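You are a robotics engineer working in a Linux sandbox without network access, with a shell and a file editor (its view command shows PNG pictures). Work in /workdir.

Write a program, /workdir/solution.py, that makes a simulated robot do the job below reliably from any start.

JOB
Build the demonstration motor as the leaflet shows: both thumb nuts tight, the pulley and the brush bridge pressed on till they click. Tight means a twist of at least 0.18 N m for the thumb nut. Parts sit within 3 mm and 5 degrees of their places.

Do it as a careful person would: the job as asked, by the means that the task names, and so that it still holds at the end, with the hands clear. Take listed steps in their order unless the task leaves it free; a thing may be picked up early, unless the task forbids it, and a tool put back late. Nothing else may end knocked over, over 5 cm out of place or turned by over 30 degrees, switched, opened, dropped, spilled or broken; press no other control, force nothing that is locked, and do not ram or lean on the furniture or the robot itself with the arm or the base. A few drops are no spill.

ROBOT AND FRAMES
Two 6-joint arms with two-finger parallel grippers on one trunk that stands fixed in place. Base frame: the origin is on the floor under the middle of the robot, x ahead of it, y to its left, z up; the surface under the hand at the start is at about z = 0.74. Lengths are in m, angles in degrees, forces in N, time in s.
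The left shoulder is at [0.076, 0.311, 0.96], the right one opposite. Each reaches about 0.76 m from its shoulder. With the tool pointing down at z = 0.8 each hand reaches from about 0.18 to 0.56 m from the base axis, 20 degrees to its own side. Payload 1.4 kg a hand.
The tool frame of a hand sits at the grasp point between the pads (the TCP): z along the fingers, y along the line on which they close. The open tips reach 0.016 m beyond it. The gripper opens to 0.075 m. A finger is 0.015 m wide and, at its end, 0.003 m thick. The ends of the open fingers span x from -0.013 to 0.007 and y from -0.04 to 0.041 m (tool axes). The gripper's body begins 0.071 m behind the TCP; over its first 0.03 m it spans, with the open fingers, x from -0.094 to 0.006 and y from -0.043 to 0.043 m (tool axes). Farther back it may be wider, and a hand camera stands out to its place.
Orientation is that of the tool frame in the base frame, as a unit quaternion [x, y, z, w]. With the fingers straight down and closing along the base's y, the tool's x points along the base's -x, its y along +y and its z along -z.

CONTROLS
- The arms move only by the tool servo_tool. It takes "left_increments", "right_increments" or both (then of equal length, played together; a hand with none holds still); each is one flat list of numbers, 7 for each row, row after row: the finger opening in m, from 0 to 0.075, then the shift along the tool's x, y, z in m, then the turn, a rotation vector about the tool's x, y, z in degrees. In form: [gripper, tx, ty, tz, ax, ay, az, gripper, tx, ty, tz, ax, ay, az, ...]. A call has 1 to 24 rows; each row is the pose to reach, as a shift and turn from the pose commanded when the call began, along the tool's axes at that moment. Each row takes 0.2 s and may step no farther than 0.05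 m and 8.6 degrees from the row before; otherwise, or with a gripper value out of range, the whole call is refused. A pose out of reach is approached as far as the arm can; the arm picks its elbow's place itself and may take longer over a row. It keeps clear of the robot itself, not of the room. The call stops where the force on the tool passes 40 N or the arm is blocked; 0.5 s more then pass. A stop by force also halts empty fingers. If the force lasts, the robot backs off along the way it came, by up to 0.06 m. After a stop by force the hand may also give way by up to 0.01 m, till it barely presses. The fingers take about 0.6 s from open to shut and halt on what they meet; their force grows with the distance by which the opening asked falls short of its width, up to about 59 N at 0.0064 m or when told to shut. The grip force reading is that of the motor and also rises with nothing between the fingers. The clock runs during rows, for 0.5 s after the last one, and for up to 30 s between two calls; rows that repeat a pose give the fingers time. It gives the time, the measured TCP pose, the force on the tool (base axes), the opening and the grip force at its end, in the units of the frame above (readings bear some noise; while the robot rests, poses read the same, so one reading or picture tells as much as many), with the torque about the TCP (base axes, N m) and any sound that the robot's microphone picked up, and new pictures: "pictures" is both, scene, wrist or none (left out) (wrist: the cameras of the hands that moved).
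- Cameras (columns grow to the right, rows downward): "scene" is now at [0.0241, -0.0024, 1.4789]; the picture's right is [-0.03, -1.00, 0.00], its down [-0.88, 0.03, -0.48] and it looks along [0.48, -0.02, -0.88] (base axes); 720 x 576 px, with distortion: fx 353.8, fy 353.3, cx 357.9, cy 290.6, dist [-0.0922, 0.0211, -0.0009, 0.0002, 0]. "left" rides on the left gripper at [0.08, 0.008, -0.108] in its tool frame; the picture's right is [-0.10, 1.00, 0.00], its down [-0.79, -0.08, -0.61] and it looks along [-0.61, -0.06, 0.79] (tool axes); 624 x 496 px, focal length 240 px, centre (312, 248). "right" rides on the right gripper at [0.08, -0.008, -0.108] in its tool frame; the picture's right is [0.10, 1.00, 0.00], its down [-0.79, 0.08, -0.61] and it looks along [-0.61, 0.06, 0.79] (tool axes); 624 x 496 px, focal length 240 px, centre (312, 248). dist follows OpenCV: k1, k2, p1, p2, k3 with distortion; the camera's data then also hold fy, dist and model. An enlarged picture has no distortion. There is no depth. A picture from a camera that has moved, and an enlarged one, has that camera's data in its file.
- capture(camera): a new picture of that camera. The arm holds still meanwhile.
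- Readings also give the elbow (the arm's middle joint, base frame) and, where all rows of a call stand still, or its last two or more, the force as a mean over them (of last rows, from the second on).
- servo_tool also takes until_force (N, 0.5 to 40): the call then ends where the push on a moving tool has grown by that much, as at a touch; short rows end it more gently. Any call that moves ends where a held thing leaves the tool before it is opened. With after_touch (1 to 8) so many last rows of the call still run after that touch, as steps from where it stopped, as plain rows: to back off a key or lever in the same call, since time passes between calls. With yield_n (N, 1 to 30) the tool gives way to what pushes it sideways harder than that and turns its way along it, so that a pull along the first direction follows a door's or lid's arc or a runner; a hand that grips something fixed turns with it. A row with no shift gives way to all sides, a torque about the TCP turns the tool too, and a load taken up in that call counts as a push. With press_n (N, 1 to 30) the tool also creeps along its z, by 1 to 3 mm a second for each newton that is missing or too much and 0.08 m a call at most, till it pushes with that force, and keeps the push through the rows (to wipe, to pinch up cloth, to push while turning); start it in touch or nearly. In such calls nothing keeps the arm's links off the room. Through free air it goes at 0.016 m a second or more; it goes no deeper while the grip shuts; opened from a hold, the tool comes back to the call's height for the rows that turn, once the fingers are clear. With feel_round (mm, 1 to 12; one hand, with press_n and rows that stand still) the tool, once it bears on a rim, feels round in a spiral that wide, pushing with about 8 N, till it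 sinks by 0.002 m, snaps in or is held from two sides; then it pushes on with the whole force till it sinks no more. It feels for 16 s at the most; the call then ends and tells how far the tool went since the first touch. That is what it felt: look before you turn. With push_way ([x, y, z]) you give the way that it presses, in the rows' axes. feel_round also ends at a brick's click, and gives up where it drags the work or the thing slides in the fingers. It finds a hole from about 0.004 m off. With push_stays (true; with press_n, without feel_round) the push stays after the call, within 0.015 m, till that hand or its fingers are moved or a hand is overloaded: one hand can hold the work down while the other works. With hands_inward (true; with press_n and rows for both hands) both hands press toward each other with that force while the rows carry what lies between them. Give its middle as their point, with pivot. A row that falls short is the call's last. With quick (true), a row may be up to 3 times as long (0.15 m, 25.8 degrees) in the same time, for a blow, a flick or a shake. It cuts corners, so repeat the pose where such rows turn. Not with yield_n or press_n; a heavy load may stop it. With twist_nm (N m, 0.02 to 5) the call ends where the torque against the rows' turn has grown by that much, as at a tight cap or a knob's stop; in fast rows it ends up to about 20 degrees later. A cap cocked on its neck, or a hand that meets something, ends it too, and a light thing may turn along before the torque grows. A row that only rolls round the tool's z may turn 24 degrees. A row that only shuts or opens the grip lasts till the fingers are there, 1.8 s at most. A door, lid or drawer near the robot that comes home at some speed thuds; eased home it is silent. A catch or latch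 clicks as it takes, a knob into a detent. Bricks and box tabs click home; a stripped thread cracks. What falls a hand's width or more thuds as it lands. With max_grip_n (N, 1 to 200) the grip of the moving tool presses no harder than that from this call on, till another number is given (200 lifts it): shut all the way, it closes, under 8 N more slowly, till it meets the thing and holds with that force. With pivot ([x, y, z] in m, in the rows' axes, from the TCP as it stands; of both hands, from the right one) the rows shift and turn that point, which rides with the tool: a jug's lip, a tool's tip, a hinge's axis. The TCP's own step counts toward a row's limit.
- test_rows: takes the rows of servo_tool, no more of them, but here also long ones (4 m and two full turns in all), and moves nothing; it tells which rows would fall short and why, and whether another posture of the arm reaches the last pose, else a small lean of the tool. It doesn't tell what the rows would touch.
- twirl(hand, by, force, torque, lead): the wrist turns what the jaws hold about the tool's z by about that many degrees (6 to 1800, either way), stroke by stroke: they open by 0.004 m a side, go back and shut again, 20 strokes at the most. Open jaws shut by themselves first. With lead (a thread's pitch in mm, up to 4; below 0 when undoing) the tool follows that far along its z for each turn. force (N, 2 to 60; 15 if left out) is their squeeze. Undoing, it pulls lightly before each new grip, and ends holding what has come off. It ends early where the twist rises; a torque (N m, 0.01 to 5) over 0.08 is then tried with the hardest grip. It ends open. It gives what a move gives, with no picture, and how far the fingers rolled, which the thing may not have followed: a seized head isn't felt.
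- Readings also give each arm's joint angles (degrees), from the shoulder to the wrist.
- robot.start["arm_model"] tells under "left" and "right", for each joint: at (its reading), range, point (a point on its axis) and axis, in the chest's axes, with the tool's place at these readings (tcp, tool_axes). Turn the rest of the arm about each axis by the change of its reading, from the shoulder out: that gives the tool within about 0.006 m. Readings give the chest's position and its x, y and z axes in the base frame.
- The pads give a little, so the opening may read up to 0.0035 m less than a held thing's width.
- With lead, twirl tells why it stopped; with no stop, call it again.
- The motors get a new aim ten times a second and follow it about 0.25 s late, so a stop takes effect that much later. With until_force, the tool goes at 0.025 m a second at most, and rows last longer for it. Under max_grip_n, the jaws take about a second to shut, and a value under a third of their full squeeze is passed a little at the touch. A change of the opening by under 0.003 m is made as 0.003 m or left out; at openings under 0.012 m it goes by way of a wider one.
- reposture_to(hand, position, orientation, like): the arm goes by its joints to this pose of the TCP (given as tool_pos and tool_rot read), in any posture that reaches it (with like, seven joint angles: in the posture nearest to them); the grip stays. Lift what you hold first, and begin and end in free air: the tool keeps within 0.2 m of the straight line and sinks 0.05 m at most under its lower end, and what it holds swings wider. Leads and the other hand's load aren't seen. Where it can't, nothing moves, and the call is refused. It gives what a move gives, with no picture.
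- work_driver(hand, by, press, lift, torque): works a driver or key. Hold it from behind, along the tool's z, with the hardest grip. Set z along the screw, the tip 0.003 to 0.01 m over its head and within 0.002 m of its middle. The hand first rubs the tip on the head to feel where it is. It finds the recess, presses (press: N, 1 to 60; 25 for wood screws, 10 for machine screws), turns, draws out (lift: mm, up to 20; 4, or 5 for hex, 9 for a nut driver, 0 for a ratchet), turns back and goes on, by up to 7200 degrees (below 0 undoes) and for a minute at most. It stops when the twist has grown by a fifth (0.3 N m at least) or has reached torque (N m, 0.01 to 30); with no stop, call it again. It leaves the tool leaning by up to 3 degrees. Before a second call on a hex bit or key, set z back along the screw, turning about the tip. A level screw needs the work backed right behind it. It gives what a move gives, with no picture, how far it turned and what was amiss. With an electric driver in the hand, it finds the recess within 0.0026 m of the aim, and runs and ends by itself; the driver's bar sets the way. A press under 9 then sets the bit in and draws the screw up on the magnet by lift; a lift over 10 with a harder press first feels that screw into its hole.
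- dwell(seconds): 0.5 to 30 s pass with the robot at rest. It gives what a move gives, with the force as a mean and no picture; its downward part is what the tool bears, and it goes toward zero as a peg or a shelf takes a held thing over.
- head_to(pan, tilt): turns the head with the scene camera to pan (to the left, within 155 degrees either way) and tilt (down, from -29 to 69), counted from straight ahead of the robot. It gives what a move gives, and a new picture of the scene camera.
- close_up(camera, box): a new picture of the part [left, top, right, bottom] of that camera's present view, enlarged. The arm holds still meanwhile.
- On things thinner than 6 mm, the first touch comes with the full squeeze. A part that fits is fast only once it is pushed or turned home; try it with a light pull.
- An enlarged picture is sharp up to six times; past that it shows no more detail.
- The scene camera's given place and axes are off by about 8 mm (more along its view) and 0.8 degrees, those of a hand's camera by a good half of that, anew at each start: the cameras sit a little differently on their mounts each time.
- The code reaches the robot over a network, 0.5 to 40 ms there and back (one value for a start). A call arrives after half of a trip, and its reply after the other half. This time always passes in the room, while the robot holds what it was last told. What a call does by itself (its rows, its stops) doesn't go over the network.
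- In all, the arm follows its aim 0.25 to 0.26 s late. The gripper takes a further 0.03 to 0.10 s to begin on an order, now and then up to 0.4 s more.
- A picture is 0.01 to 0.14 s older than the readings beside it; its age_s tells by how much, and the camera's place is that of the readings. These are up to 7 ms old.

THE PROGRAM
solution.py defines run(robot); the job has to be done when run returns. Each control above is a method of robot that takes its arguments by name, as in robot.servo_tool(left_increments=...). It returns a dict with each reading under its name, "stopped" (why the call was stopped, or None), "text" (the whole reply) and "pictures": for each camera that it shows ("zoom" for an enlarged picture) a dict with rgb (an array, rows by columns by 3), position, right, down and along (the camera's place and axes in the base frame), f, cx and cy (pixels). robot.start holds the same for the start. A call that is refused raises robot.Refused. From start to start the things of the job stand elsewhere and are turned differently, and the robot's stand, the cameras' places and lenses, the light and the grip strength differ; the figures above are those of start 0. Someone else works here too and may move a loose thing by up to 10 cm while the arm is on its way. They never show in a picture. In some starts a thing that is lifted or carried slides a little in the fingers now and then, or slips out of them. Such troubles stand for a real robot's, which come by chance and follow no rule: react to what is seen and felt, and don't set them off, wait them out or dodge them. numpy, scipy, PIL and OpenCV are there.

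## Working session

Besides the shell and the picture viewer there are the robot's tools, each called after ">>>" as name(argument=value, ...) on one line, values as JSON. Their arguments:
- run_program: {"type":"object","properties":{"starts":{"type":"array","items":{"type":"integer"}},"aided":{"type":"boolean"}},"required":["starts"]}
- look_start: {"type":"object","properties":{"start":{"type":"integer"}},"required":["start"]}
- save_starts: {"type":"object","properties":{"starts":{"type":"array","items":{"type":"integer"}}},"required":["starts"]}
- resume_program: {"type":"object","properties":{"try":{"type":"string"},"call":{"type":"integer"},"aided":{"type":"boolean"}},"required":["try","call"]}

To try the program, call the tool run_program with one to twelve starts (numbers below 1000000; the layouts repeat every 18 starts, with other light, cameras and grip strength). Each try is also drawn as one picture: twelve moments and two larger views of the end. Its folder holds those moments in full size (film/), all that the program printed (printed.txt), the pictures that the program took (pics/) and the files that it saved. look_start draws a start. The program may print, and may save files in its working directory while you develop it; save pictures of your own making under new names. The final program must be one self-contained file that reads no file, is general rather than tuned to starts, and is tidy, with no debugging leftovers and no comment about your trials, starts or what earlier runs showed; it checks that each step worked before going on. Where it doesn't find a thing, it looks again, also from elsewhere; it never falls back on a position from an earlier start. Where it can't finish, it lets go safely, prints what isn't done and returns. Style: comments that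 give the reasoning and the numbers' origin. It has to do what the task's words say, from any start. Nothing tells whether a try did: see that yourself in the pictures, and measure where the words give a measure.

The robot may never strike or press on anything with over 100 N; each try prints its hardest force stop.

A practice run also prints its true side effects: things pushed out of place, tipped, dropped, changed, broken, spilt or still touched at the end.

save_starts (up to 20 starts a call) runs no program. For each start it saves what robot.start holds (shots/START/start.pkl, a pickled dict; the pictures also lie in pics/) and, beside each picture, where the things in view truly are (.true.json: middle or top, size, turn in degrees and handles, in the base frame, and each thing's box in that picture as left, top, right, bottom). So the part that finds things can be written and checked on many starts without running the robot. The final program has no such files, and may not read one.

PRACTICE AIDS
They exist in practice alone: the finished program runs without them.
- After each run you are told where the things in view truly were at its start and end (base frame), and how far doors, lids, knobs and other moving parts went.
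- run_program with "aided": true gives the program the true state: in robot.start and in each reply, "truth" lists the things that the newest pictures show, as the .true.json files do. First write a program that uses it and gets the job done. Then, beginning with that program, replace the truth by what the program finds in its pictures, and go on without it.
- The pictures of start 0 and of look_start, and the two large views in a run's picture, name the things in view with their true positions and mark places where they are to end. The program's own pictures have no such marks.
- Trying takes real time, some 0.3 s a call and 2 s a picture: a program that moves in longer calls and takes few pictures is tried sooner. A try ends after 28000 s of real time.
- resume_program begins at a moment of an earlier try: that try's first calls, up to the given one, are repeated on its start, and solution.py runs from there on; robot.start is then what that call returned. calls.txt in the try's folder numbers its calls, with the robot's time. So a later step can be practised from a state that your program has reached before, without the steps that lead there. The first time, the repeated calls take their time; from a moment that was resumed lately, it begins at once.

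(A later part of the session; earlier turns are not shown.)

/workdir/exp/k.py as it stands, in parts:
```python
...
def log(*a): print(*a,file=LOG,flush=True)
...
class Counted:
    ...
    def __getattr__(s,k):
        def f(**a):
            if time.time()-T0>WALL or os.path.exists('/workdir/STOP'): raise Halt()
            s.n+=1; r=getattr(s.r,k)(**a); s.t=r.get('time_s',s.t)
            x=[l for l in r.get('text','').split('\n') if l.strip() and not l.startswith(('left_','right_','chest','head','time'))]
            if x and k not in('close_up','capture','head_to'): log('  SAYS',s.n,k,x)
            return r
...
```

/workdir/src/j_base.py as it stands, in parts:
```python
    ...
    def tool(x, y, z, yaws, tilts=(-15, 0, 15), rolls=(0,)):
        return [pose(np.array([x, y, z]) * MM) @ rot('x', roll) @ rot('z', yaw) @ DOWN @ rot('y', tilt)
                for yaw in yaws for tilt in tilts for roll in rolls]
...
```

```bash
cd /workdir; sed 's/  */ /g' runs/015_start0/log.txt | grep -v '^cal\|^drag' | cut -c1-220 | awk '/CHECKPOINT 4/{f=1} f' | head -230
```

```text
CHECKPOINT 4 call 260 sim 331 wall 473 cpu 19
PLAN thumb nut at the commutator end 1.0 [('l', 0, 26, np.float64(0.0), np.float64(0.0))] cpu 0.1
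 SAYS 261 servo_tool ["left joints allow a turn about the tool's z of: [160.0, -80.0]"]
 SAYS 262 servo_tool ["left joints allow a turn about the tool's z of: [140.0, -90.0]"]
n045_sight nut 0.83 [0.2 0.7 0. ] [-5.1 1.9 -2.8]
 SAYS 264 servo_tool ["left joints allow a turn about the tool's z of: [140.0, -90.0]"]
 SAYS 265 servo_tool ["left joints allow a turn about the tool's z of: [140.0, -90.0]"]
 SAYS 266 servo_tool ["left joints allow a turn about the tool's z of: [140.0, -90.0]"]
 SAYS 267 servo_tool ["left joints allow a turn about the tool's z of: [140.0, -90.0]"]
 SAYS 268 servo_tool ["left joints allow a turn about the tool's z of: [140.0, -90.0]"]
pick left nut lean 0 w 24.2/25.6 [-1.6 -0.1 -2.3 0.2 -0.2 0. ]
 SAYS 269 servo_tool ["left joints allow a turn about the tool's z of: [140.0, -90.0]"]
lift [-0.2 0.6 -1. ] [-0.22 1.16 0.4 -0.29 0.15 -0.09]
n046_held nut 0.65 [-1.4 -0.2 1.6 -0.5 -0. 0.1]
 SAYS 271 servo_tool ["left joints allow a turn about the tool's z of: [60.0, -180.0]"]
 SAYS 272 servo_tool ["left joints allow a turn about the tool's z of: [60.0, -180.0]"]
n047_held nut 0.69 [ 0.3 0.1 -0.4 0. 0.4 0.1]
n048_base 0.81 300 [ 0.8 -2.7 0.9 -0.5 0.3 -0.1]
 SAYS 275 servo_tool ["left joints allow a turn about the tool's z of: [60.0, -180.0]"]
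 SAYS 276 servo_tool ["left joints allow a turn about the tool's z of: [60.0, -180.0]"]
 SAYS 277 servo_tool ["left joints allow a turn about the tool's z of: [60.0, -180.0]"]
n049_held nut 0.67 [-0.1 -0. 0.2 -0.1 -0.3 0. ]
n050_base 0.81 275 [ 1.9 -1.6 1. -0.5 -0. 0.2]
 SAYS 280 servo_tool ["left joints allow a turn about the tool's z of: [60.0, -180.0]"]
 SAYS 281 servo_tool ["left joints allow a turn about the tool's z of: [60.0, -180.0]"]
lined [-0.6 0.2 11.7 0.4 0.2 0.1]
 SAYS 282 servo_tool ["left joints allow a turn about the tool's z of: [60.0, -180.0]"]
 feed 0 [-0.5 0.5 6.5 0. 0.2 -0. ] [ 1.2 -0.2 -0.3]
CHECKPOINT nut_5 call 282 sim 358 wall 515 cpu 21
 SAYS 283 servo_tool ["left joints allow a turn about the tool's z of: [60.0, -180.0]"]
 feed 1 [-0.5 0. 6. 0. 0.1 -0.1] [-0.2 0.2 5.7]
 SAYS 284 servo_tool ["left joints allow a turn about the tool's z of: [60.0, -180.0]"]
 feed 2 [-0.3 0.2 6. 0. -0.1 0.3] [-0.5 1.6 3.6]
 SAYS 285 servo_tool ["left joints allow a turn about the tool's z of: [60.0, -180.0]"]
 feed 3 [ 0.2 0.7 5.9 0.2 -0.2 0.1] [-1.2 1.2 4.3]
n051_held nut 0.68 [ 0.1 0. -0.1 -0.2 0. 0.1]
n052_base 0.82 283 [ 2.1 -1.9 0.7 -0.3 -0.2 0.1]
 SAYS 288 twirl ['fingers rolled: 40.0', 'strokes: 1', 'stopped: the grip shut on nothing']
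 twirl [ 0.1 -4.3 4.2 0.8 -0.1 140.2] [-41. 22. 108. 51. 88. -73.] 0.0 the grip shut on nothing
 SAYS 290 servo_tool ["left joints allow a turn about the tool's z of: [200.0, -40.0]"]
 SAYS 291 servo_tool ["left joints allow a turn about the tool's z of: [200.0, -40.0]"]
n053_base 0.84 402 [ 0.7 -2.6 -0.4 -0. 0. -0. ]
n054_seated nut 0.21 [-3.3 -3.3 4.5 -2.5 1. -0.1]
CHECKPOINT 5 call 293 sim 388 wall 562 cpu 22
PLAN thumb nut at the pulley end 1.0 [('l', 0, 26, np.float64(0.0), np.float64(0.1))] cpu 0.1
 SAYS 294 servo_tool ["left joints allow a turn about the tool's z of: [60.0, -180.0]"]
 SAYS 295 servo_tool ["left joints allow a turn about the tool's z of: [30.0, -210.0]"]
n055_sight nut 0.84 [-3.2 1.4 0. ] [-0.9 0.8 -1.3]
 SAYS 297 servo_tool ["left joints allow a turn about the tool's z of: [20.0, -220.0]"]
 SAYS 298 servo_tool ["left joints allow a turn about the tool's z of: [20.0, -220.0]"]
 SAYS 299 servo_tool ["left joints allow a turn about the tool's z of: [20.0, -220.0]"]
 SAYS 300 servo_tool ["left joints allow a turn about the tool's z of: [20.0, -220.0]"]
 SAYS 301 servo_tool ["left joints allow a turn about the tool's z of: [20.0, -220.0]"]
pick left nut lean 0 w 24.6/25.6 [-0.4 -0.2 0.6 -0.1 -0. 0.2]
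 SAYS 302 servo_tool ["left joints allow a turn about the tool's z of: [20.0, -220.0]"]
lift [ 0.2 -0.7 -0.7] [-0.11 0.99 0.45 -0.28 -0.36 -0.08]
n056_held nut 0.67 [-2.3 -0.3 1.9 0.2 -0.2 0.1]
 SAYS 304 servo_tool ["left joints allow a turn about the tool's z of: [50.0, -190.0]"]
n057_held nut 0.68 [-0.1 -0. 0.1 -0.1 -0. 0.1]
n058_base 0.76 319 [ 0.2 0.2 0.1 -0.5 0.7 -0. ]
 SAYS 307 servo_tool ["left joints allow a turn about the tool's z of: [40.0, -190.0]"]
 SAYS 308 servo_tool ["left joints allow a turn about the tool's z of: [40.0, -190.0]"]
 SAYS 309 servo_tool ["left joints allow a turn about the tool's z of: [40.0, -190.0]"]
n059_held nut 0.66 [ 0.2 0. -0.1 -0.1 0.1 0.1]
n060_base 0.76 305 [ 1. 0.5 -0.1 -0.3 0.6 -0. ]
 SAYS 312 servo_tool ["left joints allow a turn about the tool's z of: [50.0, -190.0]"]
 SAYS 313 servo_tool ["left joints allow a turn about the tool's z of: [40.0, -190.0]"]
lined [-0.2 0.5 11.1 -0.3 0.1 0.1]
 SAYS 314 servo_tool ["left joints allow a turn about the tool's z of: [50.0, -190.0]"]
 feed 0 [-0.2 -0.1 5.7 0.1 0. -0.1] [-0.4 0.8 1.2]
CHECKPOINT nut_6 call 314 sim 415 wall 595 cpu 24
 SAYS 315 servo_tool ["left joints allow a turn about the tool's z of: [50.0, -190.0]"]
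 feed 1 [-0. -0.1 5.2 0.1 0. -0.1] [ 0. -0.8 4.8]
 SAYS 316 servo_tool ["left joints allow a turn about the tool's z of: [50.0, -190.0]"]
 feed 2 [ 0.4 0.8 5.1 0.1 -0.3 0.4] [-1.5 -0.1 2.8]
 SAYS 317 servo_tool ["left joints allow a turn about the tool's z of: [40.0, -190.0]"]
 feed 3 [ 0.3 -0. 5.4 0.1 -0.3 -0.1] [-0.4 0.8 3.9]
n061_held nut 0.66 [ 0.1 0. -0.2 0.5 0. 0.2]
n062_base 0.78 303 [ 1.1 0.1 -0.1 -0.4 0.7 0. ]
 SAYS 320 twirl ['fingers rolled: 140.0', 'strokes: 2', 'stopped: the grip shut on nothing']
 twirl [ 1.1 -6.7 4.2 0.6 0.2 39.7] [-38. 53. 58. 70. 88. 30.] 0.0 the grip shut on nothing
 SAYS 322 servo_tool ["left joints allow a turn about the tool's z of: [90.0, -150.0]"]
 SAYS 323 servo_tool ["left joints allow a turn about the tool's z of: [90.0, -150.0]"]
n063_base 0.79 281 [ 0.8 0.4 -0.1 -0.5 0.3 0. ]
n064_seated nut 0.32 [ 0.2 0.9 5.4 -12.4 -1.4 2.7]
CHECKPOINT 6 call 325 sim 453 wall 657 cpu 24
PLAN pulley 5.2 [('r', -45, 34, np.float64(0.4), np.float64(0.5)), ('r', -90, 34, np.float64(0.0), np.float64(1.5))] cpu 1.5
 SAYS 326 servo_tool ["left joints allow a turn about the tool's z of: [130.0, -130.0]"]
 SAYS 327 servo_tool ["right joints allow a turn about the tool's z of: [130.0, -130.0]"]
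 SAYS 328 servo_tool ["right joints allow a turn about the tool's z of: [50.0, -180.0]"]
RESYNC right [-0.8 1. -1.9 0.5 0.1 -0.8] [-3.3 -1.4 0.4]
 SAYS 329 servo_tool ["right joints allow a turn about the tool's z of: [50.0, -180.0]"]
n065_sight pulley 0.88 [ 0. 0.8 -0. ] [-2. 0. -1.3]
 SAYS 331 servo_tool ["right joints allow a turn about the tool's z of: [50.0, -180.0]"]
 SAYS 332 servo_tool ["right joints allow a turn about the tool's z of: [50.0, -180.0]"]
 SAYS 333 servo_tool ["right joints allow a turn about the tool's z of: [50.0, -180.0]"]
 SAYS 334 servo_tool ["right joints allow a turn about the tool's z of: [50.0, -180.0]"]
 SAYS 335 servo_tool ["right joints allow a turn about the tool's z of: [50.0, -180.0]"]
pick right pulley lean -45 w 32.8/34.0 [-2.7 1.2 -1.7 -0.1 -0.6 -0.3]
 SAYS 336 servo_tool ["right joints allow a turn about the tool's z of: [50.0, -180.0]"]
lift [-0.8 -1.2 -1.1] [-0.1 0.83 0.94 -1.15 0.38 -0.34]
n066_held pulley 0.80 [-0. -0. 0.9 -0.2 -0.4 0. ]
 SAYS 338 servo_tool ["right joints allow a turn about the tool's z of: [20.0, -210.0]"]
 SAYS 339 servo_tool ["right joints allow a turn about the tool's z of: [10.0, -230.0]"]
n067_held pulley 0.77 [-0. -0. 0. -0. 0. 0.]
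 SAYS 341 servo_tool ["right joints allow a turn about the tool's z of: [10.0, -230.0]"]
 SAYS 342 servo_tool ["right joints allow a turn about the tool's z of: [10.0, -230.0]"]
 SAYS 343 servo_tool ["right joints allow a turn about the tool's z of: [10.0, -230.0]"]
down [-5.8 2.7 -0.6 -0.2 0.2 0.7]
 SAYS 344 servo_tool ["right joints allow a turn about the tool's z of: [10.0, -230.0]"]
 SAYS 345 servo_tool ["right joints allow a turn about the tool's z of: [10.0, -230.0]"]
 SAYS 346 servo_tool ["right joints allow a turn about the tool's z of: [10.0, -230.0]"]
PLAN pulley 2.5 [('r', -90, 34, np.float64(0.0), np.float64(1.5))] cpu 0.9
 SAYS 347 servo_tool ["right joints allow a turn about the tool's z of: [110.0, -130.0]"]
 SAYS 348 servo_tool ["right joints allow a turn about the tool's z of: [180.0, -60.0]"]
n068_sight pulley 0.62 [-0.3 0.5 0.8] [-1.2 -0.8 0.3]
 SAYS 350 servo_tool ["right joints allow a turn about the tool's z of: [180.0, -60.0]"]
 SAYS 351 servo_tool ["right joints allow a turn about the tool's z of: [180.0, -60.0]"]
 SAYS 352 servo_tool ["right joints allow a turn about the tool's z of: [180.0, -60.0]"]
 SAYS 353 servo_tool ["right joints allow a turn about the tool's z of: [180.0, -60.0]"]
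 SAYS 354 servo_tool ["right joints allow a turn about the tool's z of: [180.0, -60.0]"]
pick right pulley lean -90 w 32.0/34.0 [-0.1 -0.6 0.4 0.1 0.2 -0.1]
 SAYS 355 servo_tool ["right joints allow a turn about the tool's z of: [180.0, -60.0]"]
lift [-1.1 0.4 -0.9] [-0.09 0.62 1.09 -1.06 -0.38 0.17]
n069_held pulley 0.86 [ 0.3 -0.1 -0. -0.7 0.3 -0.3]
 SAYS 357 servo_tool ["right joints allow a turn about the tool's z of: [80.0, -160.0]"]
n070_held pulley 0.83 [ 0.4 0. 2.9 -0.5 -1.8 0.1]
n071_base 0.78 81 [ 0.1 0.2 1.3 -0.4 -0. 0.5]
 SAYS 360 servo_tool ["right joints allow a turn about the tool's z of: [80.0, -160.0]"]
 SAYS 361 servo_tool ["right joints allow a turn about the tool's z of: [80.0, -160.0]"]
 SAYS 362 servo_tool ["right joints allow a turn about the tool's z of: [80.0, -160.0]"]
n072_held pulley 0.82 [ 0. 0. 0. -0.6 0. 0. ]
n073_base 0.82 106 [-0.6 0.4 1.9 -0.2 -0.2 0.4]
 SAYS 365 servo_tool ["right joints allow a turn about the tool's z of: [80.0, -160.0]"]
 SAYS 366 servo_tool ["right joints allow a turn about the tool's z of: [80.0, -160.0]"]
lined [17.9 0.1 -0.3 0.1 0.2 0. ]
 SAYS 367 servo_tool ["right joints allow a turn about the tool's z of: [80.0, -160.0]"]
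 feed 0 [15.2 0.3 0.8 -0. -0. -0.4] [ 3.2 0.8 -0.4]
 SAYS 368 servo_tool ["right joints allow a turn about the tool's z of: [80.0, -160.0]"]
 feed 1 [14.8 0.4 1.3 0.5 -0.7 -0.2] [3.1 0.3 0. ]
 SAYS 369 servo_tool ["right joints allow a turn about the tool's z of: [80.0, -160.0]"]
 feed 2 [14.9 0.7 0.2 0.1 -1.1 -0.3] [ 0.5 -1.3 -0.7]
 SAYS 370 servo_tool ["right joints allow a turn about the tool's z of: [80.0, -160.0]"]
 feed 3 [15. 0.2 0. 0.1 -1.2 -0.2] [ 2.1 0.4 -1.1]
n074_held pulley 0.82 [-0. -0. 0. -0.3 0. -0.1]
n075_base 0.87 112 [ 1. 0.1 1.3 -0. 0.4 0.5]
 SAYS 373 servo_tool ["right joints allow a turn about the tool's z of: [80.0, -160.0]"]
 feed 0 [12.4 -0.3 0.5 -0. -1.7 -0.4] [ 0.8 0.9 -1. ]
 SAYS 374 servo_tool ["right joints allow a turn about the tool's z of: [80.0, -160.0]"]
 feed 1 [12.1 -0. 0.2 -0. -1.5 -0.3] [-0.2 -0.1 -1.4]
 SAYS 375 servo_tool ["right joints allow a turn about the tool's z of: [80.0, -160.0]"]
 feed 0 [10.3 1.1 -0.7 -0. -0.9 0.1] [ 0.2 -1.2 -0.5]
 SAYS 376 servo_tool ["right joints allow a turn about the tool's z of: [80.0, -160.0]"]
 feed 0 [ 5.1 0.2 -0.2 -0. 0. -0.2] [-0.2 0.3 0.1]
CHECKPOINT press_pulley call 376 sim 533 wall 778 cpu 29
 SAYS 377 servo_tool ["right joints allow a turn about the tool's z of: [80.0, -160.0]"]
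 feed 0 [ 0.8 0.2 0.3 0.1 -0. -0.1] [ 2. 0.5 -0.5]
 SAYS 378 servo_tool ["right joints allow a turn about the tool's z of: [80.0, -160.0]"]
 press 2 [-2.6 0.1 0.1 0.1 -0. 0. ] [3.8 0.2 0.5] False
 SAYS 379 servo_tool ["right joints allow a turn about the tool's z of: [80.0, -160.0]"]
 press 4 [-4.9 0.1 0.5 0.1 0.1 -0.2] [ 6.3 -0.4 -0.1] False
 SAYS 380 servo_tool ["right joints allow a turn about the tool's z of: [80.0, -160.0]"]
n076_held pulley 0.60 [-1.3 0.1 1.2 -0.3 -1.1 0. ]
n077_base 0.84 114 [0.7 0.4 1.4 0. 0.3 0.4]
 pressed [-1.2 0.9 -1.3 0.4 -1.1 -0.7]
 SAYS 383 servo_tool ["right joints allow a turn about the tool's z of: [80.0, -160.0]"]
 SAYS 384 servo_tool ["right joints allow a turn about the tool's z of: [80.0, -160.0]"]
 SAYS 385 servo_tool ["right joints allow a turn about the tool's z of: [80.0, -160.0]"]
n078_base 0.81 145 [ 0.8 -1.5 1. -0.3 -0.8 0.3]
n079_seated pulley 0.72 [ 0.5 -0.3 -1.9 -1. 1.1 -0.2]
CHECKPOINT 7 call 387 sim 542 wall 804 cpu 30
PLAN red magnet 1.3 [('r', -15, 50, np.float64(0.1), np.float64(0.3))] cpu 0.1
 SAYS 388 servo_tool ["right joints allow a turn about the tool's z of: [80.0, -160.0]"]
 SAYS 389 servo_tool ["right joints allow a turn about the tool's z of: [140.0, -100.0]"]
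n080_sight red magnet 0.94 [ 0. 0.5 -0.6] [-0.3 -2.1 -1.6]
 SAYS 391 servo_tool ["right joints allow a turn about the tool's z of: [140.0, -100.0]"]
 SAYS 392 servo_tool ["right joints allow a turn about the tool's z of: [140.0, -100.0]"]
 SAYS 393 servo_tool ["right joints allow a turn about the tool's z of: [140.0, -100.0]"]
 SAYS 394 servo_tool ["right joints allow a turn about the tool's z of: [140.0, -100.0]"]
 SAYS 395 servo_tool ["right joints allow a turn about the tool's z of: [140.0, -100.0]"]
pick right red magnet lean -15 w 49.5/50.0 [ 0.6 -0.4 0.9 -0.2 0.3 -0.1]
 SAYS 396 servo_tool ["right joints allow a turn about the tool's z of: [140.0, -100.0]"]
lift [ 0.8 -0.7 -4.7] [ 0.17 1.12 1.2 -0.84 0.26 0.22]
n081_held red magnet 0.88 [-0.3 -0. -0.4 -0.1 0.2 -0.2]
 SAYS 398 servo_tool ["right joints allow a turn about the tool's z of: [160.0, -80.0]"]
n082_held red magnet 0.89 [ 0.4 -0.1 -0.3 0.2 -0.5 0.4]
n083_base 0.92 340 [ 2. -0.4 0.8 0.4 0.4 0.6]
 SAYS 401 servo_tool ["right joints allow a turn about the tool's z of: [160.0, -70.0]"]
 SAYS 402 servo_tool ["right joints allow a turn about the tool's z of: [160.0, -70.0]"]
 SAYS 403 servo_tool ["right joints allow a turn about the tool's z of: [160.0, -70.0]"]
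 SAYS 404 servo_tool ["right joints allow a turn about the tool's z of: [160.0, -70.0]"]
 SAYS 405 servo_tool ["right joints allow a turn about the tool's z of: [160.0, -70.0]"]
 SAYS 406 servo_tool ["right joints allow a turn about the tool's z of: [160.0, -70.0]"]
 SAYS 407 servo_tool ["right joints allow a turn about the tool's z of: [160.0, -70.0]"]
 SAYS 408 servo_tool ["right joints allow a turn about the tool's z of: [160.0, -70.0]"]
 SAYS 409 servo_tool ["right joints allow a turn about the tool's z of: [160.0, -70.0]"]
n084_held red magnet 0.83 [-0.2 -0. 0. -0. 0.8 -0.3]
n085_base 0.89 283 [ 2. -0.2 1.4 0.2 0.5 0.5]
 SAYS 412 servo_tool ["right joints allow a turn about the tool's z of: [160.0, -70.0]"]
lined [-0.3 -0.4 15.6 -0.2 -0.1 0.3]
 SAYS 413 servo_tool ["right joints allow a turn about the tool's z of: [160.0, -70.0]"]
 feed 1 [ 2. 0.7 14. 0.3 -0.4 0. ] [ 0.4 0.6 -2.5]
 SAYS 414 servo_tool ["right joints allow a turn about the tool's z of: [160.0, -80.0]"]
 feed 0 [ 0.1 1.1 11.1 0.4 0. -0.5] [-1.9 0.2 -2.6]
 SAYS 415 servo_tool ["right joints allow a turn about the tool's z of: [160.0, -70.0]"]
 feed 1 [ 0.6 0.3 9.9 0.2 -0.3 -0.1] [ 0.7 0.4 -1.7]
 SAYS 416 servo_tool ["right joints allow a turn about the tool's z of: [160.0, -70.0]"]
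 feed 0 [ 0.3 -0.7 6.1 -0.1 -0.1 0.4] [-0.5 0.3 -2.3]
 SAYS 417 servo_tool ["right joints allow a turn about the tool's z of: [160.0, -70.0]"]
 feed 0 [ 0.3 0.1 2.6 0. -0.2 0.1] [-0.5 -0.2 -2.4]
 SAYS 418 servo_tool ["right joints allow a turn about the tool's z of: [160.0, -70.0]"]
 feed 0 [ 0.3 0. -0.1 0. -0.1 -0. ] [-0.4 0.2 0.1]
 SAYS 419 servo_tool ["right joints allow a turn about the tool's z of: [160.0, -70.0]"]
 home [-0.3 0.1 -0.3 -0.1 -0. -0. ] [0. 0.2 1.6]
 SAYS 420 servo_tool ["right joints allow a turn about the tool's z of: [160.0, -70.0]"]
 SAYS 421 servo_tool ["right joints allow a turn about the tool's z of: [160.0, -70.0]"]
 SAYS 422 servo_tool ["right joints allow a turn about the tool's z of: [160.0, -70.0]"]
n086_base 0.88 290 [ 1.8 -0.2 1.2 0.2 0.4 0.6]
n087_seated red magnet 0.92 [ 0.5 1.7 0.1 1.5 -0.3 -0.4]
CHECKPOINT 8 call 424 sim 582 wall 859 cpu 31
PLAN blue magnet 2.3 [('r', -15, 50, np.float64(0.1), np.float64(1.2))] cpu 0.2
 SAYS 425 servo_tool ["right joints allow a turn about the tool's z of: [80.0, -160.0]"]
 SAYS 426 servo_tool ["right joints allow a turn about the tool's z of: [40.0, -200.0]"]
n088_sight blue magnet 0.99 [-0.3 0.7 0.3] [-2.6 -1.6 -1.4]
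 SAYS 428 servo_tool ["right joints allow a turn about the tool's z of: [40.0, -200.0]"]
 SAYS 429 servo_tool ["right joints allow a turn about the tool's z of: [40.0, -200.0]"]
 SAYS 430 servo_tool ["right joints allow a turn about the tool's z of: [40.0, -200.0]"]
 SAYS 431 servo_tool ["right joints allow a turn about the tool's z of: [40.0, -200.0]"]
 SAYS 432 servo_tool ["right joints allow a turn about the tool's z of: [40.0, -200.0]"]
pick right blue magnet lean -15 w 49.5/50.0 [-0.2 -0.1 -0.2 -0. -0. 0. ]
```

```bash
cd /workdir; cat > lg <<'E'
#!/bin/bash
# lg RUN [from-regex] [n]
sed 's/  */ /g; s/np.float64//g' runs/$1/log.txt | grep -v 'joints allow a turn about the tool.s z of: [^,]*, [^,]*$' | grep -v '^cal\|^drag' | cut -c1-200 | awk -v p="${2:-.}" '$0~p{f=1} f' | head -${3:-100}
E
chmod +x lg; sed -i "s/if l.strip() and not l.startswith(('left_','right_','chest','head','time'))/if l.strip() and 'joints allow' not in l and not l.startswith(('left_','right_','chest','head','time'))/" exp/k.py; ./lg 015_start0 'CHECKPOINT 9' 90; grep -h SAYS runs/015*/log.txt | grep -v 'joints allow a turn about the tool.s z of: [^,]*, [^,]*$' | cut -c1-330 | sed 's/"\(left\|right\) joints allow[^"]*",* *//' | head -60
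```

```text
CHECKPOINT 9 call 489 sim 660 wall 975 cpu 34
PLAN brush bridge 5.7 [('r', -120, 52, (0.3), (0.2)), ('r', -60, 52, (0.2), (0.8)), ('r', -15, 52, (0.1), (0.2))] cpu 0.1
n102_sight bridge 0.80 [-0.4 0.9 0. ] [-1. -1.7 -3. ]
pick right bridge lean -120 w 51.1/52.0 [-1.9 0.2 -2.4 0.1 -0.3 -0.1]
lift [-0.5 0. -0.8] [-0.16 0.6 1.17 -0.89 0.21 0.03]
n103_held bridge 0.84 [-1.4 0.8 0. 0. -1.3 1.3]
n104_held bridge 0.86 [ 0.2 0. 0.2 -0. 0.7 -0. ]
down [-0.3 0.1 -1. -0. -0. 0. ]
PLAN brush bridge 3.5 [('r', -60, 52, (0.2), (0.8)), ('r', -15, 52, (0.1), (0.2))] cpu 0.2
n105_sight bridge 0.89 [-0.3 1. 0. ] [-1.7 -0.7 0.6]
pick right bridge lean -60 w 51.1/52.0 [ 0.6 -1.3 -0.2 0.3 0.2 -0.1]
lift [ 0.2 0.4 -1.1] [-0.15 0.71 0.56 -0.58 -0.21 0.18]
n106_held bridge 0.90 [ 0.4 -0.1 -0.6 -0.1 -1.8 -0.2]
n107_held bridge 0.92 [-0.2 0. 0.3 -0.1 1. -0. ]
down [ 4.3 -2.3 0.4 -0.8 -1. 0.2]
PLAN brush bridge 1.3 [('r', -15, 52, (0.1), (0.2))] cpu 0.0
n108_sight bridge 0.87 [-0.5 0.3 -0. ] [ 5. -2.8 -1.9]
pick right bridge lean -15 w 51.5/52.0 [ 0.2 -0.7 0.4 0.1 -0.1 -0. ]
lift [-0.3 0. -0.6] [ 0.02 0.48 1.09 -0.93 0.1 0.28]
n109_held bridge 0.80 [ 0.7 0.1 -1.6 -0.2 0.6 -0.3]
n110_held bridge 0.84 [ 0.2 -0. 0.1 -0. -0.6 -0.3]
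n111_base 0.89 231 [-0.1 -1.6 0.9 0.4 0.3 -0.1]
n112_held bridge 0.58 [ -6.2 -0.1 -1.2 0.9 -25.1 0.3]
n113_base 0.85 215 [-1.2 -1.2 1.5 0.1 0.1 0.1]
lined [ 8.1 -0.6 17.9 0.2 -1.4 -0. ]
 feed 0 [ 8.1 0.6 14. 0.3 -1.5 -0. ] [ 0.7 -0.5 0.8]
 feed 0 [ 7.9 0.7 11.2 0.3 -1.5 -0. ] [2.6 0.2 2.8]
 feed 1 [ 8. 0.9 11. 0.3 -1.5 0.1] [ 1.2 -0.2 3.3]
BACK OFF
TROUBLE the way leaves the right arm's reach
n114_held bridge 0.82 [ 6.2 0.1 0.6 -0.8 25.5 0.1]
down [ 0.1 0.4 -0.4 -0. 0.1 0.1]
base 0.86 [-1.7 -1.4 -0.2 -0.1 -0.1 -0.2]
PLAN brush bridge 1.3 [('r', -15, 52, (0.1), (0.2))] cpu 0.0
n115_sight bridge 0.74 [-0.3 -0. -0.1] [ 0.9 0.8 -1.8]
pick right bridge lean -15 w 51.5/52.0 [ 0.6 0.1 0.6 0.1 0. -0.1]
lift [ 0. 0. -1.1] [-0.05 0.53 0.97 -0.78 -0.15 0.37]
n116_held bridge 0.82 [-0.2 0. -0.9 -0.1 0.4 -0.2]
n117_held bridge 0.85 [ 0.1 -0. -0.9 0.2 0.4 0.2]
n118_base 0.90 237 [1.1 0.3 0.9 0.4 0.1 0.2]
n119_held bridge 0.58 [-0.5 0.1 1.1 -0.3 -1.4 0.1]
n120_base 0.87 199 [0.3 0.5 1.2 0.1 0.3 0.3]
lined [ 0.5 -0.5 17.7 -0.1 0. -0.2]
 feed 0 [-0.9 1.2 13.3 0.1 0.1 0.2] [ 0.2 -1. 2.7]
 feed 1 [ 0.9 0.3 13.1 0.1 -0.1 0.1] [-0.2 0.6 4.7]
 feed 2 [ 0.5 0.4 13. 0.3 -0.1 -0.2] [-1.9 -1.3 2.6]
 feed 3 [ 0.5 0.6 13.2 0.4 -0.1 0. ] [ 0.4 -0.2 4.5]
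n121_held bridge 0.52 [ 1.1 -0.3 -0.2 0.4 2.2 0.1]
n122_base 0.87 205 [ 1.2 -0.3 1.3 0.2 0.3 0.1]
 feed 4 [-2.5 0.6 12.9 -0.1 2.1 0.1] [0. 0.4 4.8]
 feed 5 [-1.2 1.2 12.9 -0. 1.9 0.1] [-0.4 1.1 3.4]
 feed 6 [ 2.8 1. 12.7 -0.1 1.2 -0.1] [-0.2 0.6 3.5]
 feed 7 [ 2.8 0.7 12.7 -0.1 1.2 -0.5] [0.7 0.4 2.4]
 feed 8 [ 2.9 0.7 12.8 -0.2 1.2 0.1] [0.7 0.6 2.8]
 feed 9 [ 2.3 0.5 12.5 -0.1 1.4 -0.1] [ 0.9 -2. 3.7]
 feed 10 [ 1. 1.2 12.6 -0.1 1.4 0.1] [0.4 0.5 3.1]
 feed 11 [ 1.8 0.4 12.6 -0.2 1.4 -0.3] [0.1 1.1 3. ]
 feed 12 [ 0.6 0.8 12.6 -0.1 1.5 0.1] [0.7 0.6 3.7]
 feed 13 [ 0.3 0.6 12.8 -0.2 1.5 -0. ] [1.6 1.1 2. ]
BACK OFF
n123_held bridge 0.84 [-0.5 0.1 -0.1 -0.2 -1.3 -0.4]
n124_base 0.90 253 [1.1 0.7 1.7 0.3 0.1 0.3]
n125_held bridge 0.61 [ 0.2 -0. 0. -0. 0.3 0.3]
n126_base 0.86 204 [ 1.7 -0.1 1.3 0.2 0.2 0.2]
lined [-0.5 -0.2 17.6 -0.2 -0. -0. ]
 feed 0 [ 0.5 -1.3 12.9 0. -0. -0.1] [-0.9 0.3 0.4]
 feed 0 [-0.4 0.6 9.2 0.3 -0. 0.3] [ 0.6 0.1 -0.6]
 feed 0 [-0.2 0.3 5.2 0.2 -0. 0.2] [-0.3 1.2 0.2]
CHECKPOINT press_bridge call 637 sim 858 wall 1325 cpu 41
 feed 0 [-0.1 0.5 1. 0.2 -0.1 0.3] [0.2 0.4 0. ]
 press 2 [-0. 0.5 0.4 0.2 -0.1 0.1] [-1.1 -0.9 3. ] False
 press 4 [-0.1 0.5 0.2 0.2 -0.1 0.1] [-0.1 0.4 5.1] False
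 press 6 [ 0. 0.1 -0.2 0.1 -0. 0. ] [-1.3 -2. 6.7] False
 press 8 [ 0.2 0.1 -0.6 -0. 0.1 0. ] [-1.4 -0.9 8.6] False
 press 10 [-0.3 0. -0.9 -0. 0.1 0.1] [-0.8 -1.1 12.9] False
 SAYS 644 servo_tool ["right joints allow a turn about the tool's z of: [60.0, -180.0]", 'heard: snap']
 press 12 [-0.9 -0.1 -1.9 -0. 0.1 0.1] [ 0.4 0.7 13.7] False
 press 14 [-0.8 -0.4 -2.1 -0. 0.1 0.1] [ 0.4 0.9 17.4] False
 press 16 [-0.9 -0.9 -2.5 -0.1 0.1 -0. ] [ 0.3 0.6 18.3] False
 press 18 [-1. -1.1 -2.7 -0.1 0.2 -0. ] [-0.1 0. 20.8] False
 press 20 [-0.9 -1.3 -2.9 -0.1 0.1 0.1] [ 0.4 0.4 22.5] False
 press 22 [-1.9 -3.4 -3.9 -0.5 0.3 0.2] [-0.4 -0.5 25.8] False
 press 24 [-1.1 -1.7 -3.3 -0.3 0.3 0.2] [-1.2 -2.8 26.6] False
 press 26 [-2.6 -3.6 -4.9 -0.5 0.6 0.2] [-0.9 -1.3 28.3] False
n127_held bridge 0.44 [-3. -0. 2.4 0.1 -1.1 0.2]
TROUBLE the bridge doesn't lie in the fingers as it should
 SAYS 654 servo_tool ["right joints allow a turn about the tool's z of: [60.0, -180.0]", 'heard: pop']
n128_held bridge 0.82 [-0.3 0.1 -0.3 0.1 0.6 -0.5]
down [ 2.6 -1.1 -0.8 -0.3 -0.5 -0.1]
base 0.86 [-0. -0. -0.2 -0.1 -0.1 -0. ]
  SAYS 189 servo_tool ['stopped in row 6 (left hand): the held thing left the tool; the commanded pose is now the measured one']
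  SAYS 288 twirl ['fingers rolled: 40.0', 'strokes: 1', 'stopped: the grip shut on nothing']
  SAYS 320 twirl ['fingers rolled: 140.0', 'strokes: 2', 'stopped: the grip shut on nothing']
  SAYS 644 servo_tool ['heard: snap']
  SAYS 654 servo_tool ['heard: pop']
  SAYS 358 twirl ['fingers rolled: 360.0', 'strokes: 3']
  SAYS 360 twirl ['fingers rolled: 401.0', 'strokes: 4']
  SAYS 362 twirl ['fingers rolled: 540.0', 'strokes: 4']
  SAYS 401 twirl ['fingers rolled: 360.0', 'strokes: 3']
  SAYS 403 twirl ['fingers rolled: 800.0', 'strokes: 6']
  SAYS 405 twirl ['fingers rolled: 550.0', 'strokes: 4']
  SAYS 446 servo_tool ['the right forearm leant on something, up to 18 N', 'stops so far: 1', 'stopped in row 19 (right hand): the arm was blocked; the commanded pose is now the measured one']
  SAYS 447 servo_tool ['stops so far: 1']
  SAYS 448 servo_tool ['the right forearm leant on something, up to 4 N', 'stops so far: 1']
  SAYS 449 servo_tool ['stops so far: 1']
  SAYS 453 servo_tool ['the right forearm leant on something, up to 10 N', 'stops so far: 2', 'stopped in row 18 (right hand): the arm was blocked; the commanded pose is now the measured one']
  SAYS 454 servo_tool ['stops so far: 2']
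  SAYS 455 servo_tool ['the right forearm leant on something, up to 6 N', 'stops so far: 2']
  SAYS 456 servo_tool ['stops so far: 2']
  SAYS 460 servo_tool ['the right forearm leant on something, up to 19 N', 'stops so far: 3', 'stopped in row 19 (right hand): the arm was blocked; the commanded pose is now the measured one']
  SAYS 461 servo_tool ['stops so far: 3']
  SAYS 462 servo_tool ['the right forearm leant on something, up to 7 N', 'stops so far: 3']
  SAYS 463 servo_tool ['stops so far: 3']
  SAYS 467 servo_tool ['the right forearm leant on something, up to 13 N', 'stops so far: 4', 'stopped in row 18 (right hand): the arm was blocked; the commanded pose is now the measured one']
  SAYS 468 servo_tool ['stops so far: 4']
  SAYS 469 servo_tool ['the right forearm leant on something, up to 4 N', 'stops so far: 4']
  SAYS 470 servo_tool ['stops so far: 4']
  SAYS 474 servo_tool ['the right forearm leant on something, up to 16 N', 'stops so far: 5', 'stopped in row 18 (right hand): the arm was blocked; the commanded pose is now the measured one']
  SAYS 475 servo_tool ['stops so far: 5']
  SAYS 476 servo_tool ['the right forearm leant on something, up to 7 N', 'stops so far: 5']
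  SAYS 477 servo_tool ['stops so far: 5']
  SAYS 481 servo_tool ['the right forearm leant on something, up to 17 N', 'stops so far: 6', 'stopped in row 18 (right hand): the arm was blocked; the commanded pose is now the measured one']
  SAYS 296 twirl ['fingers rolled: 360.0', 'strokes: 3']
  SAYS 298 twirl ['fingers rolled: 4.0', 'strokes: 1', 'stopped: the grip shut on nothing']
  SAYS 308 servo_tool ['stopped in row 6 (left hand): the held thing left the tool; the commanded pose is now the measured one']
  SAYS 386 servo_tool ['stops so far: 1', 'stopped in row 5 (left hand): the arm was blocked; the commanded pose is now the measured one']
  SAYS 387 servo_tool ['stops so far: 1']
  SAYS 388 servo_tool ['stops so far: 1']
  SAYS 389 servo_tool ['stops so far: 1']
  SAYS 390 servo_tool ['stops so far: 1']
  SAYS 391 servo_tool ['stops so far: 1']
  SAYS 396 servo_tool ['stops so far: 1']
  SAYS 397 servo_tool ['stops so far: 1']
  SAYS 399 servo_tool ['stops so far: 1']
  SAYS 400 servo_tool ['stops so far: 1']
  SAYS 401 servo_tool ['stops so far: 1']
  SAYS 402 servo_tool ['stops so far: 1']
  SAYS 403 servo_tool ['stops so far: 1']
  SAYS 404 servo_tool ['stops so far: 1']
  SAYS 405 servo_tool ['stops so far: 1']
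  SAYS 406 servo_tool ['stops so far: 1']
  SAYS 407 servo_tool ['stops so far: 1']
  SAYS 408 servo_tool ['stops so far: 1']
  SAYS 409 servo_tool ['stops so far: 1']
  SAYS 410 servo_tool ['stops so far: 1']
  SAYS 411 servo_tool ['stops so far: 1']
  SAYS 412 servo_tool ['stops so far: 1']
  SAYS 413 servo_tool ['stops so far: 1']
  SAYS 414 servo_tool ['stops so far: 1']
  SAYS 415 servo_tool ['stops so far: 1']
```

```bash
cd /workdir; ls runs/015_start0 | grep -v '^n[0-9]' ; cat exp/mont.py; python3 exp/mont.py /tmp/m.png 3 520 runs/015_start0/n051_held.jpg runs/015_start0/twirl5_0.png runs/015_start0/twirl6_0.png runs/015_start0/n072_held.jpg runs/015_start0/n076_held.jpg runs/015_start0/n079_seated.jpg
```

```text
calls.txt
cp_0.pkl
cp_1.pkl
cp_2.pkl
cp_3.pkl
cp_4.pkl
cp_5.pkl
cp_6.pkl
cp_7.pkl
cp_8.pkl
cp_9.pkl
cp_base.pkl
cp_cal.pkl
cp_nut_5.pkl
cp_nut_6.pkl
cp_press_bridge.pkl
cp_press_pulley.pkl
film
film.png
log.txt
pics
printed.txt
solution.py
twirl5_0.pkl
twirl5_0.png
twirl6_0.pkl
twirl6_0.png
import sys, glob
from PIL import Image, ImageDraw
def mont(files,out,cols=3,w=624):
    ims=[Image.open(f).convert('RGB') for f in files]
    ims=[i.resize((w,int(i.height*w/i.width)),Image.LANCZOS) if i.width!=w else i for i in ims]
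    h=max(i.height for i in ims); W=Image.new('RGB',(w*min(cols,len(ims)),h*((len(ims)+cols-1)//cols)))
    for k,i in enumerate(ims):
        ImageDraw.Draw(i).text((3,3),files[k].split('/')[-1][:-4],fill=(255,255,0)); W.paste(i,(w*(k%cols),h*(k//cols)))
    W.save(out)
if __name__=='__main__': mont(sys.argv[4:],sys.argv[1],int(sys.argv[2]),int(sys.argv[3]))
```

View /tmp/m.png

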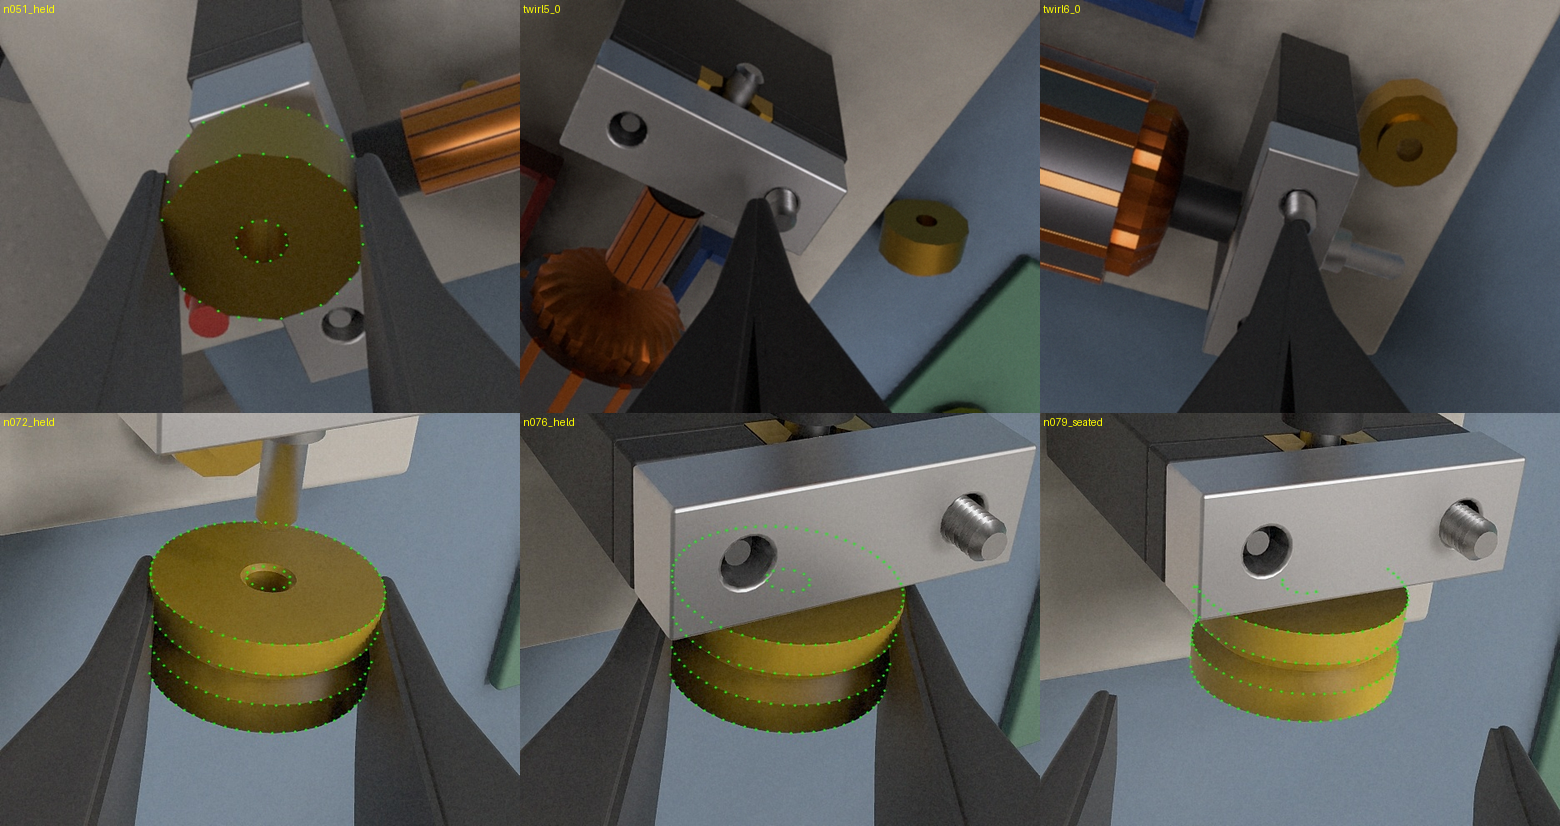

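```bash
cd /workdir; sed -i "s/| grep -v '^cal/| grep -v \"'stops so far: [0-9]*'\\\\]\$\" | sed 's\/\"[a-z]* joints allow[^\"]*\",* *\/\/' | grep -v '^cal/" lg; cat lg; ./lg 015_start13 'CHECKPOINT 4' 100 | grep -v '_base\|_held'
```

```text
#!/bin/bash
# lg RUN [from-regex] [n]
sed 's/  */ /g; s/np.float64//g' runs/$1/log.txt | grep -v 'joints allow a turn about the tool.s z of: [^,]*, [^,]*$' | grep -v "'stops so far: [0-9]*'\]$" | sed 's/"[a-z]* joints allow[^"]*",* *//' | grep -v '^cal\|^drag' | cut -c1-200 | awk -v p="${2:-.}" '$0~p{f=1} f' | head -${3:-100}
CHECKPOINT 4 call 326 sim 440 wall 729 cpu 26
n062_sweep nut 0.88
PLAN thumb nut at the commutator end 1.0 [('l', 0, 26, (0.0), (0.0))] cpu 0.1
n063_sight nut 0.86 [-0.7 -0.3 0. ] [-0.6 -5. -0.9]
pick left nut lean 0 w 23.2/25.6 [ 1.4 -0.2 0.4 0. 0.1 -0.3]
lift [-0.4 0.1 -1.1] [ 0.05 0.86 0.93 -0.63 -0.27 0.09]
lined [ 0.2 0.3 12.8 -0. 0.3 -0. ]
 feed 0 [ 0.8 0.4 5.7 0.2 -0.3 -0. ] [-2.3 2.3 -0.1]
CHECKPOINT nut_5 call 352 sim 472 wall 777 cpu 28
 feed 1 [ 0.1 1.1 4.8 0.1 -0.1 -0. ] [-0.5 -0.2 3.2]
 feed 2 [ 0.1 0.8 4.7 0.2 -0. -0.2] [-0.3 -0.3 2.5]
 feed 3 [ 0.1 0.7 4.7 0.2 -0. -0.2] [-0.4 -1.9 3.7]
 SAYS 358 twirl ['fingers rolled: 360.0', 'strokes: 3']
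 twirl [ 1.8 -0.2 -2.8 0.8 -1.2 0.9] [-47. 49. 66. 61. 91. 57.] 0.0378 None
 SAYS 360 twirl ['fingers rolled: 401.0', 'strokes: 4']
 twirl [ 3.4 0.9 -2.6 0.8 -0.8 -38.6] [-48. 42. 79. 56. 90. 95.] 0.075 None
 SAYS 362 twirl ['fingers rolled: 540.0', 'strokes: 4']
 twirl [ 1.6 3.2 3.3 1. -1.3 -37.4] [-48. 43. 76. 58. 91. 94.] 0.075 None
n072_seated nut 0.72 [-0.6 -0.9 4.9 1.5 -1. -3.4]
CHECKPOINT 5 call 367 sim 645 wall 1044 cpu 29
n073_sweep nut 0.00
RESYNC left [ 0.2 -0.9 2.5 -1.8 -0.1 0.1] [-1.9 2.1 -0.2]
n074_sweep nut 0.84
PLAN thumb nut at the pulley end 1.1 [('l', 0, 26, (0.0), (0.1))] cpu 0.2
n075_sight nut 0.86 [-1.5 -4.4 0. ] [-0.5 -0.1 -0.1]
pick left nut lean 0 w 23.2/25.6 [-1.5 -0.1 -0.4 0.2 -0.3 -0.1]
lift [-1.4 -0.1 -1.1] [-0.16 0.88 0.46 -0.28 -0.4 0.08]
lined [-0.2 -1.2 10.9 -0.2 -0.1 0.1]
 feed 0 [-0.3 0.5 6. -0.2 -0.1 -0.1] [-0.9 0. 0.6]
CHECKPOINT nut_6 call 395 sim 679 wall 1094 cpu 31
 feed 1 [-0.2 0.8 4.8 0. -0. -0.1] [ 1.4 -1.6 5.3]
 feed 2 [ 0. 0.8 4.8 -0. 0.1 -0.1] [-0.2 -1.1 4.2]
 feed 3 [-0.2 0.4 4.8 -0. 0.1 -0.2] [0.9 0.2 3.1]
 SAYS 401 twirl ['fingers rolled: 360.0', 'strokes: 3']
 twirl [-0.8 0.3 -3.7 0.9 -0.9 1.8] [-61. 34. 91. 51. 90. 13.] 0.0577 None
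 SAYS 403 twirl ['fingers rolled: 800.0', 'strokes: 6']
 twirl [ -2.2 -1.6 -5.7 -0.2 -1.3 -75.2] [-66. 26. 104. 46. 89. 84.] 0.0378 None
 SAYS 405 twirl ['fingers rolled: 550.0', 'strokes: 4']
 twirl [ -1.3 -2.3 1.5 0. -1.7 -83.7] [-66. 24. 105. 47. 90. 93.] 0.075 None
n084_seated nut 0.75 [ 1. 0.2 0.4 0.4 -1.1 -2.5]
CHECKPOINT 6 call 410 sim 854 wall 1443 cpu 31
n085_sweep pulley 0.81
PLAN pulley 1.8 [('r', -135, 34, (0.0), (0.5))] cpu 2.5
n086_sight pulley 0.62 [ 7.8 -6.6 2.5] [-3.7 -3.5 2. ]
pick right pulley lean -135 w 32.2/34.0 [0.5 0. 0.2 0. 0.2 0.2]
lift [-0.1 -0.3 -0.5] [-0.01 0.67 0.88 -0.73 0.21 -0.02]
RESYNC right [ 0.1 -8.7 -0.3 5.7 -0.1 0.4] [-0.1 0.6 -0.2]
TROUBLE the pulley doesn't lie in the fingers as it should
RESYNC right [-1.6 -2.9 -1.1 5.4 -3.5 1.4] [ 0.4 -0.2 0.6]
down [-13.6 -4. 0.7 1.5 -0.3 0.1]
base 0.89 [ 0.7 -1. -0.2 -0. 0.1 0.1]
gone pulley 0.05
spot pulley 0.89
PLAN pulley 2.3 [('r', -150, 34, (0.2), (0.8))] cpu 0.0
 SAYS 446 servo_tool ['the right forearm leant on something, up to 18 N', 'stops so far: 1', 'stopped in row 19 (right hand): the arm was blocked; the commanded pose is now the measured one']
STOPPED right stopped in row 19 (right hand): the arm was blocked; the commanded pose is now the measured one
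TROUBLE the right arm was stopped: stopped in row 19 (right hand): the arm was blocked; the commanded pose is now the measured one
base 0.89 [ 0. -0. -0.2 -0. 0.1 0. ]
PLAN pulley 2.3 [('r', -150, 34, (0.2), (0.8))] cpu 0.0
 SAYS 453 servo_tool ['the right forearm leant on something, up to 10 N', 'stops so far: 2', 'stopped in row 18 (right hand): the arm was blocked; the commanded pose is now the measured one']
STOPPED right stopped in row 18 (right hand): the arm was blocked; the commanded pose is now the measured one
TROUBLE the right arm was stopped: stopped in row 18 (right hand): the arm was blocked; the commanded pose is now the measured one
base 0.89 [ 0. -0. -0.1 -0. 0.1 0. ]
PLAN pulley 2.3 [('r', -150, 34, (0.2), (0.8))] cpu 0.0
 SAYS 460 servo_tool ['the right forearm leant on something, up to 19 N', 'stops so far: 3', 'stopped in row 19 (right hand): the arm was blocked; the commanded pose is now the measured one']
STOPPED right stopped in row 19 (right hand): the arm was blocked; the commanded pose is now the measured one
TROUBLE the right arm was stopped: stopped in row 19 (right hand): the arm was blocked; the commanded pose is now the measured one
base 0.89 [-0. 0. -0.2 -0. 0.1 0. ]
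PLAN pulley 2.3 [('r', -150, 34, (0.2), (0.8))] cpu 0.0
 SAYS 467 servo_tool ['the right forearm leant on something, up to 13 N', 'stops so far: 4', 'stopped in row 18 (right hand): the arm was blocked; the commanded pose is now the measured one']
STOPPED right stopped in row 18 (right hand): the arm was blocked; the commanded pose is now the measured one
TROUBLE the right arm was stopped: stopped in row 18 (right hand): the arm was blocked; the commanded pose is now the measured one
base 0.89 [-0. 0. -0.2 -0. 0.1 0. ]
PLAN pulley 2.3 [('r', -150, 34, (0.2), (0.8))] cpu 0.0
 SAYS 474 servo_tool ['the right forearm leant on something, up to 16 N', 'stops so far: 5', 'stopped in row 18 (right hand): the arm was blocked; the commanded pose is now the measured one']
STOPPED right stopped in row 18 (right hand): the arm was blocked; the commanded pose is now the measured one
TROUBLE the right arm was stopped: stopped in row 18 (right hand): the arm was blocked; the commanded pose is now the measured one
base 0.89 [ 0. -0. -0.2 -0. 0.1 -0. ]
PLAN pulley 2.3 [('r', -150, 34, (0.2), (0.8))] cpu 0.0
 SAYS 481 servo_tool ['the right forearm leant on something, up to 17 N', 'stops so far: 6', 'stopped in row 18 (right hand): the arm was blocked; the commanded pose is now the measured one']
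STOPPED right stopped in row 18 (right hand): the arm was blocked; the commanded pose is now the measured one
```

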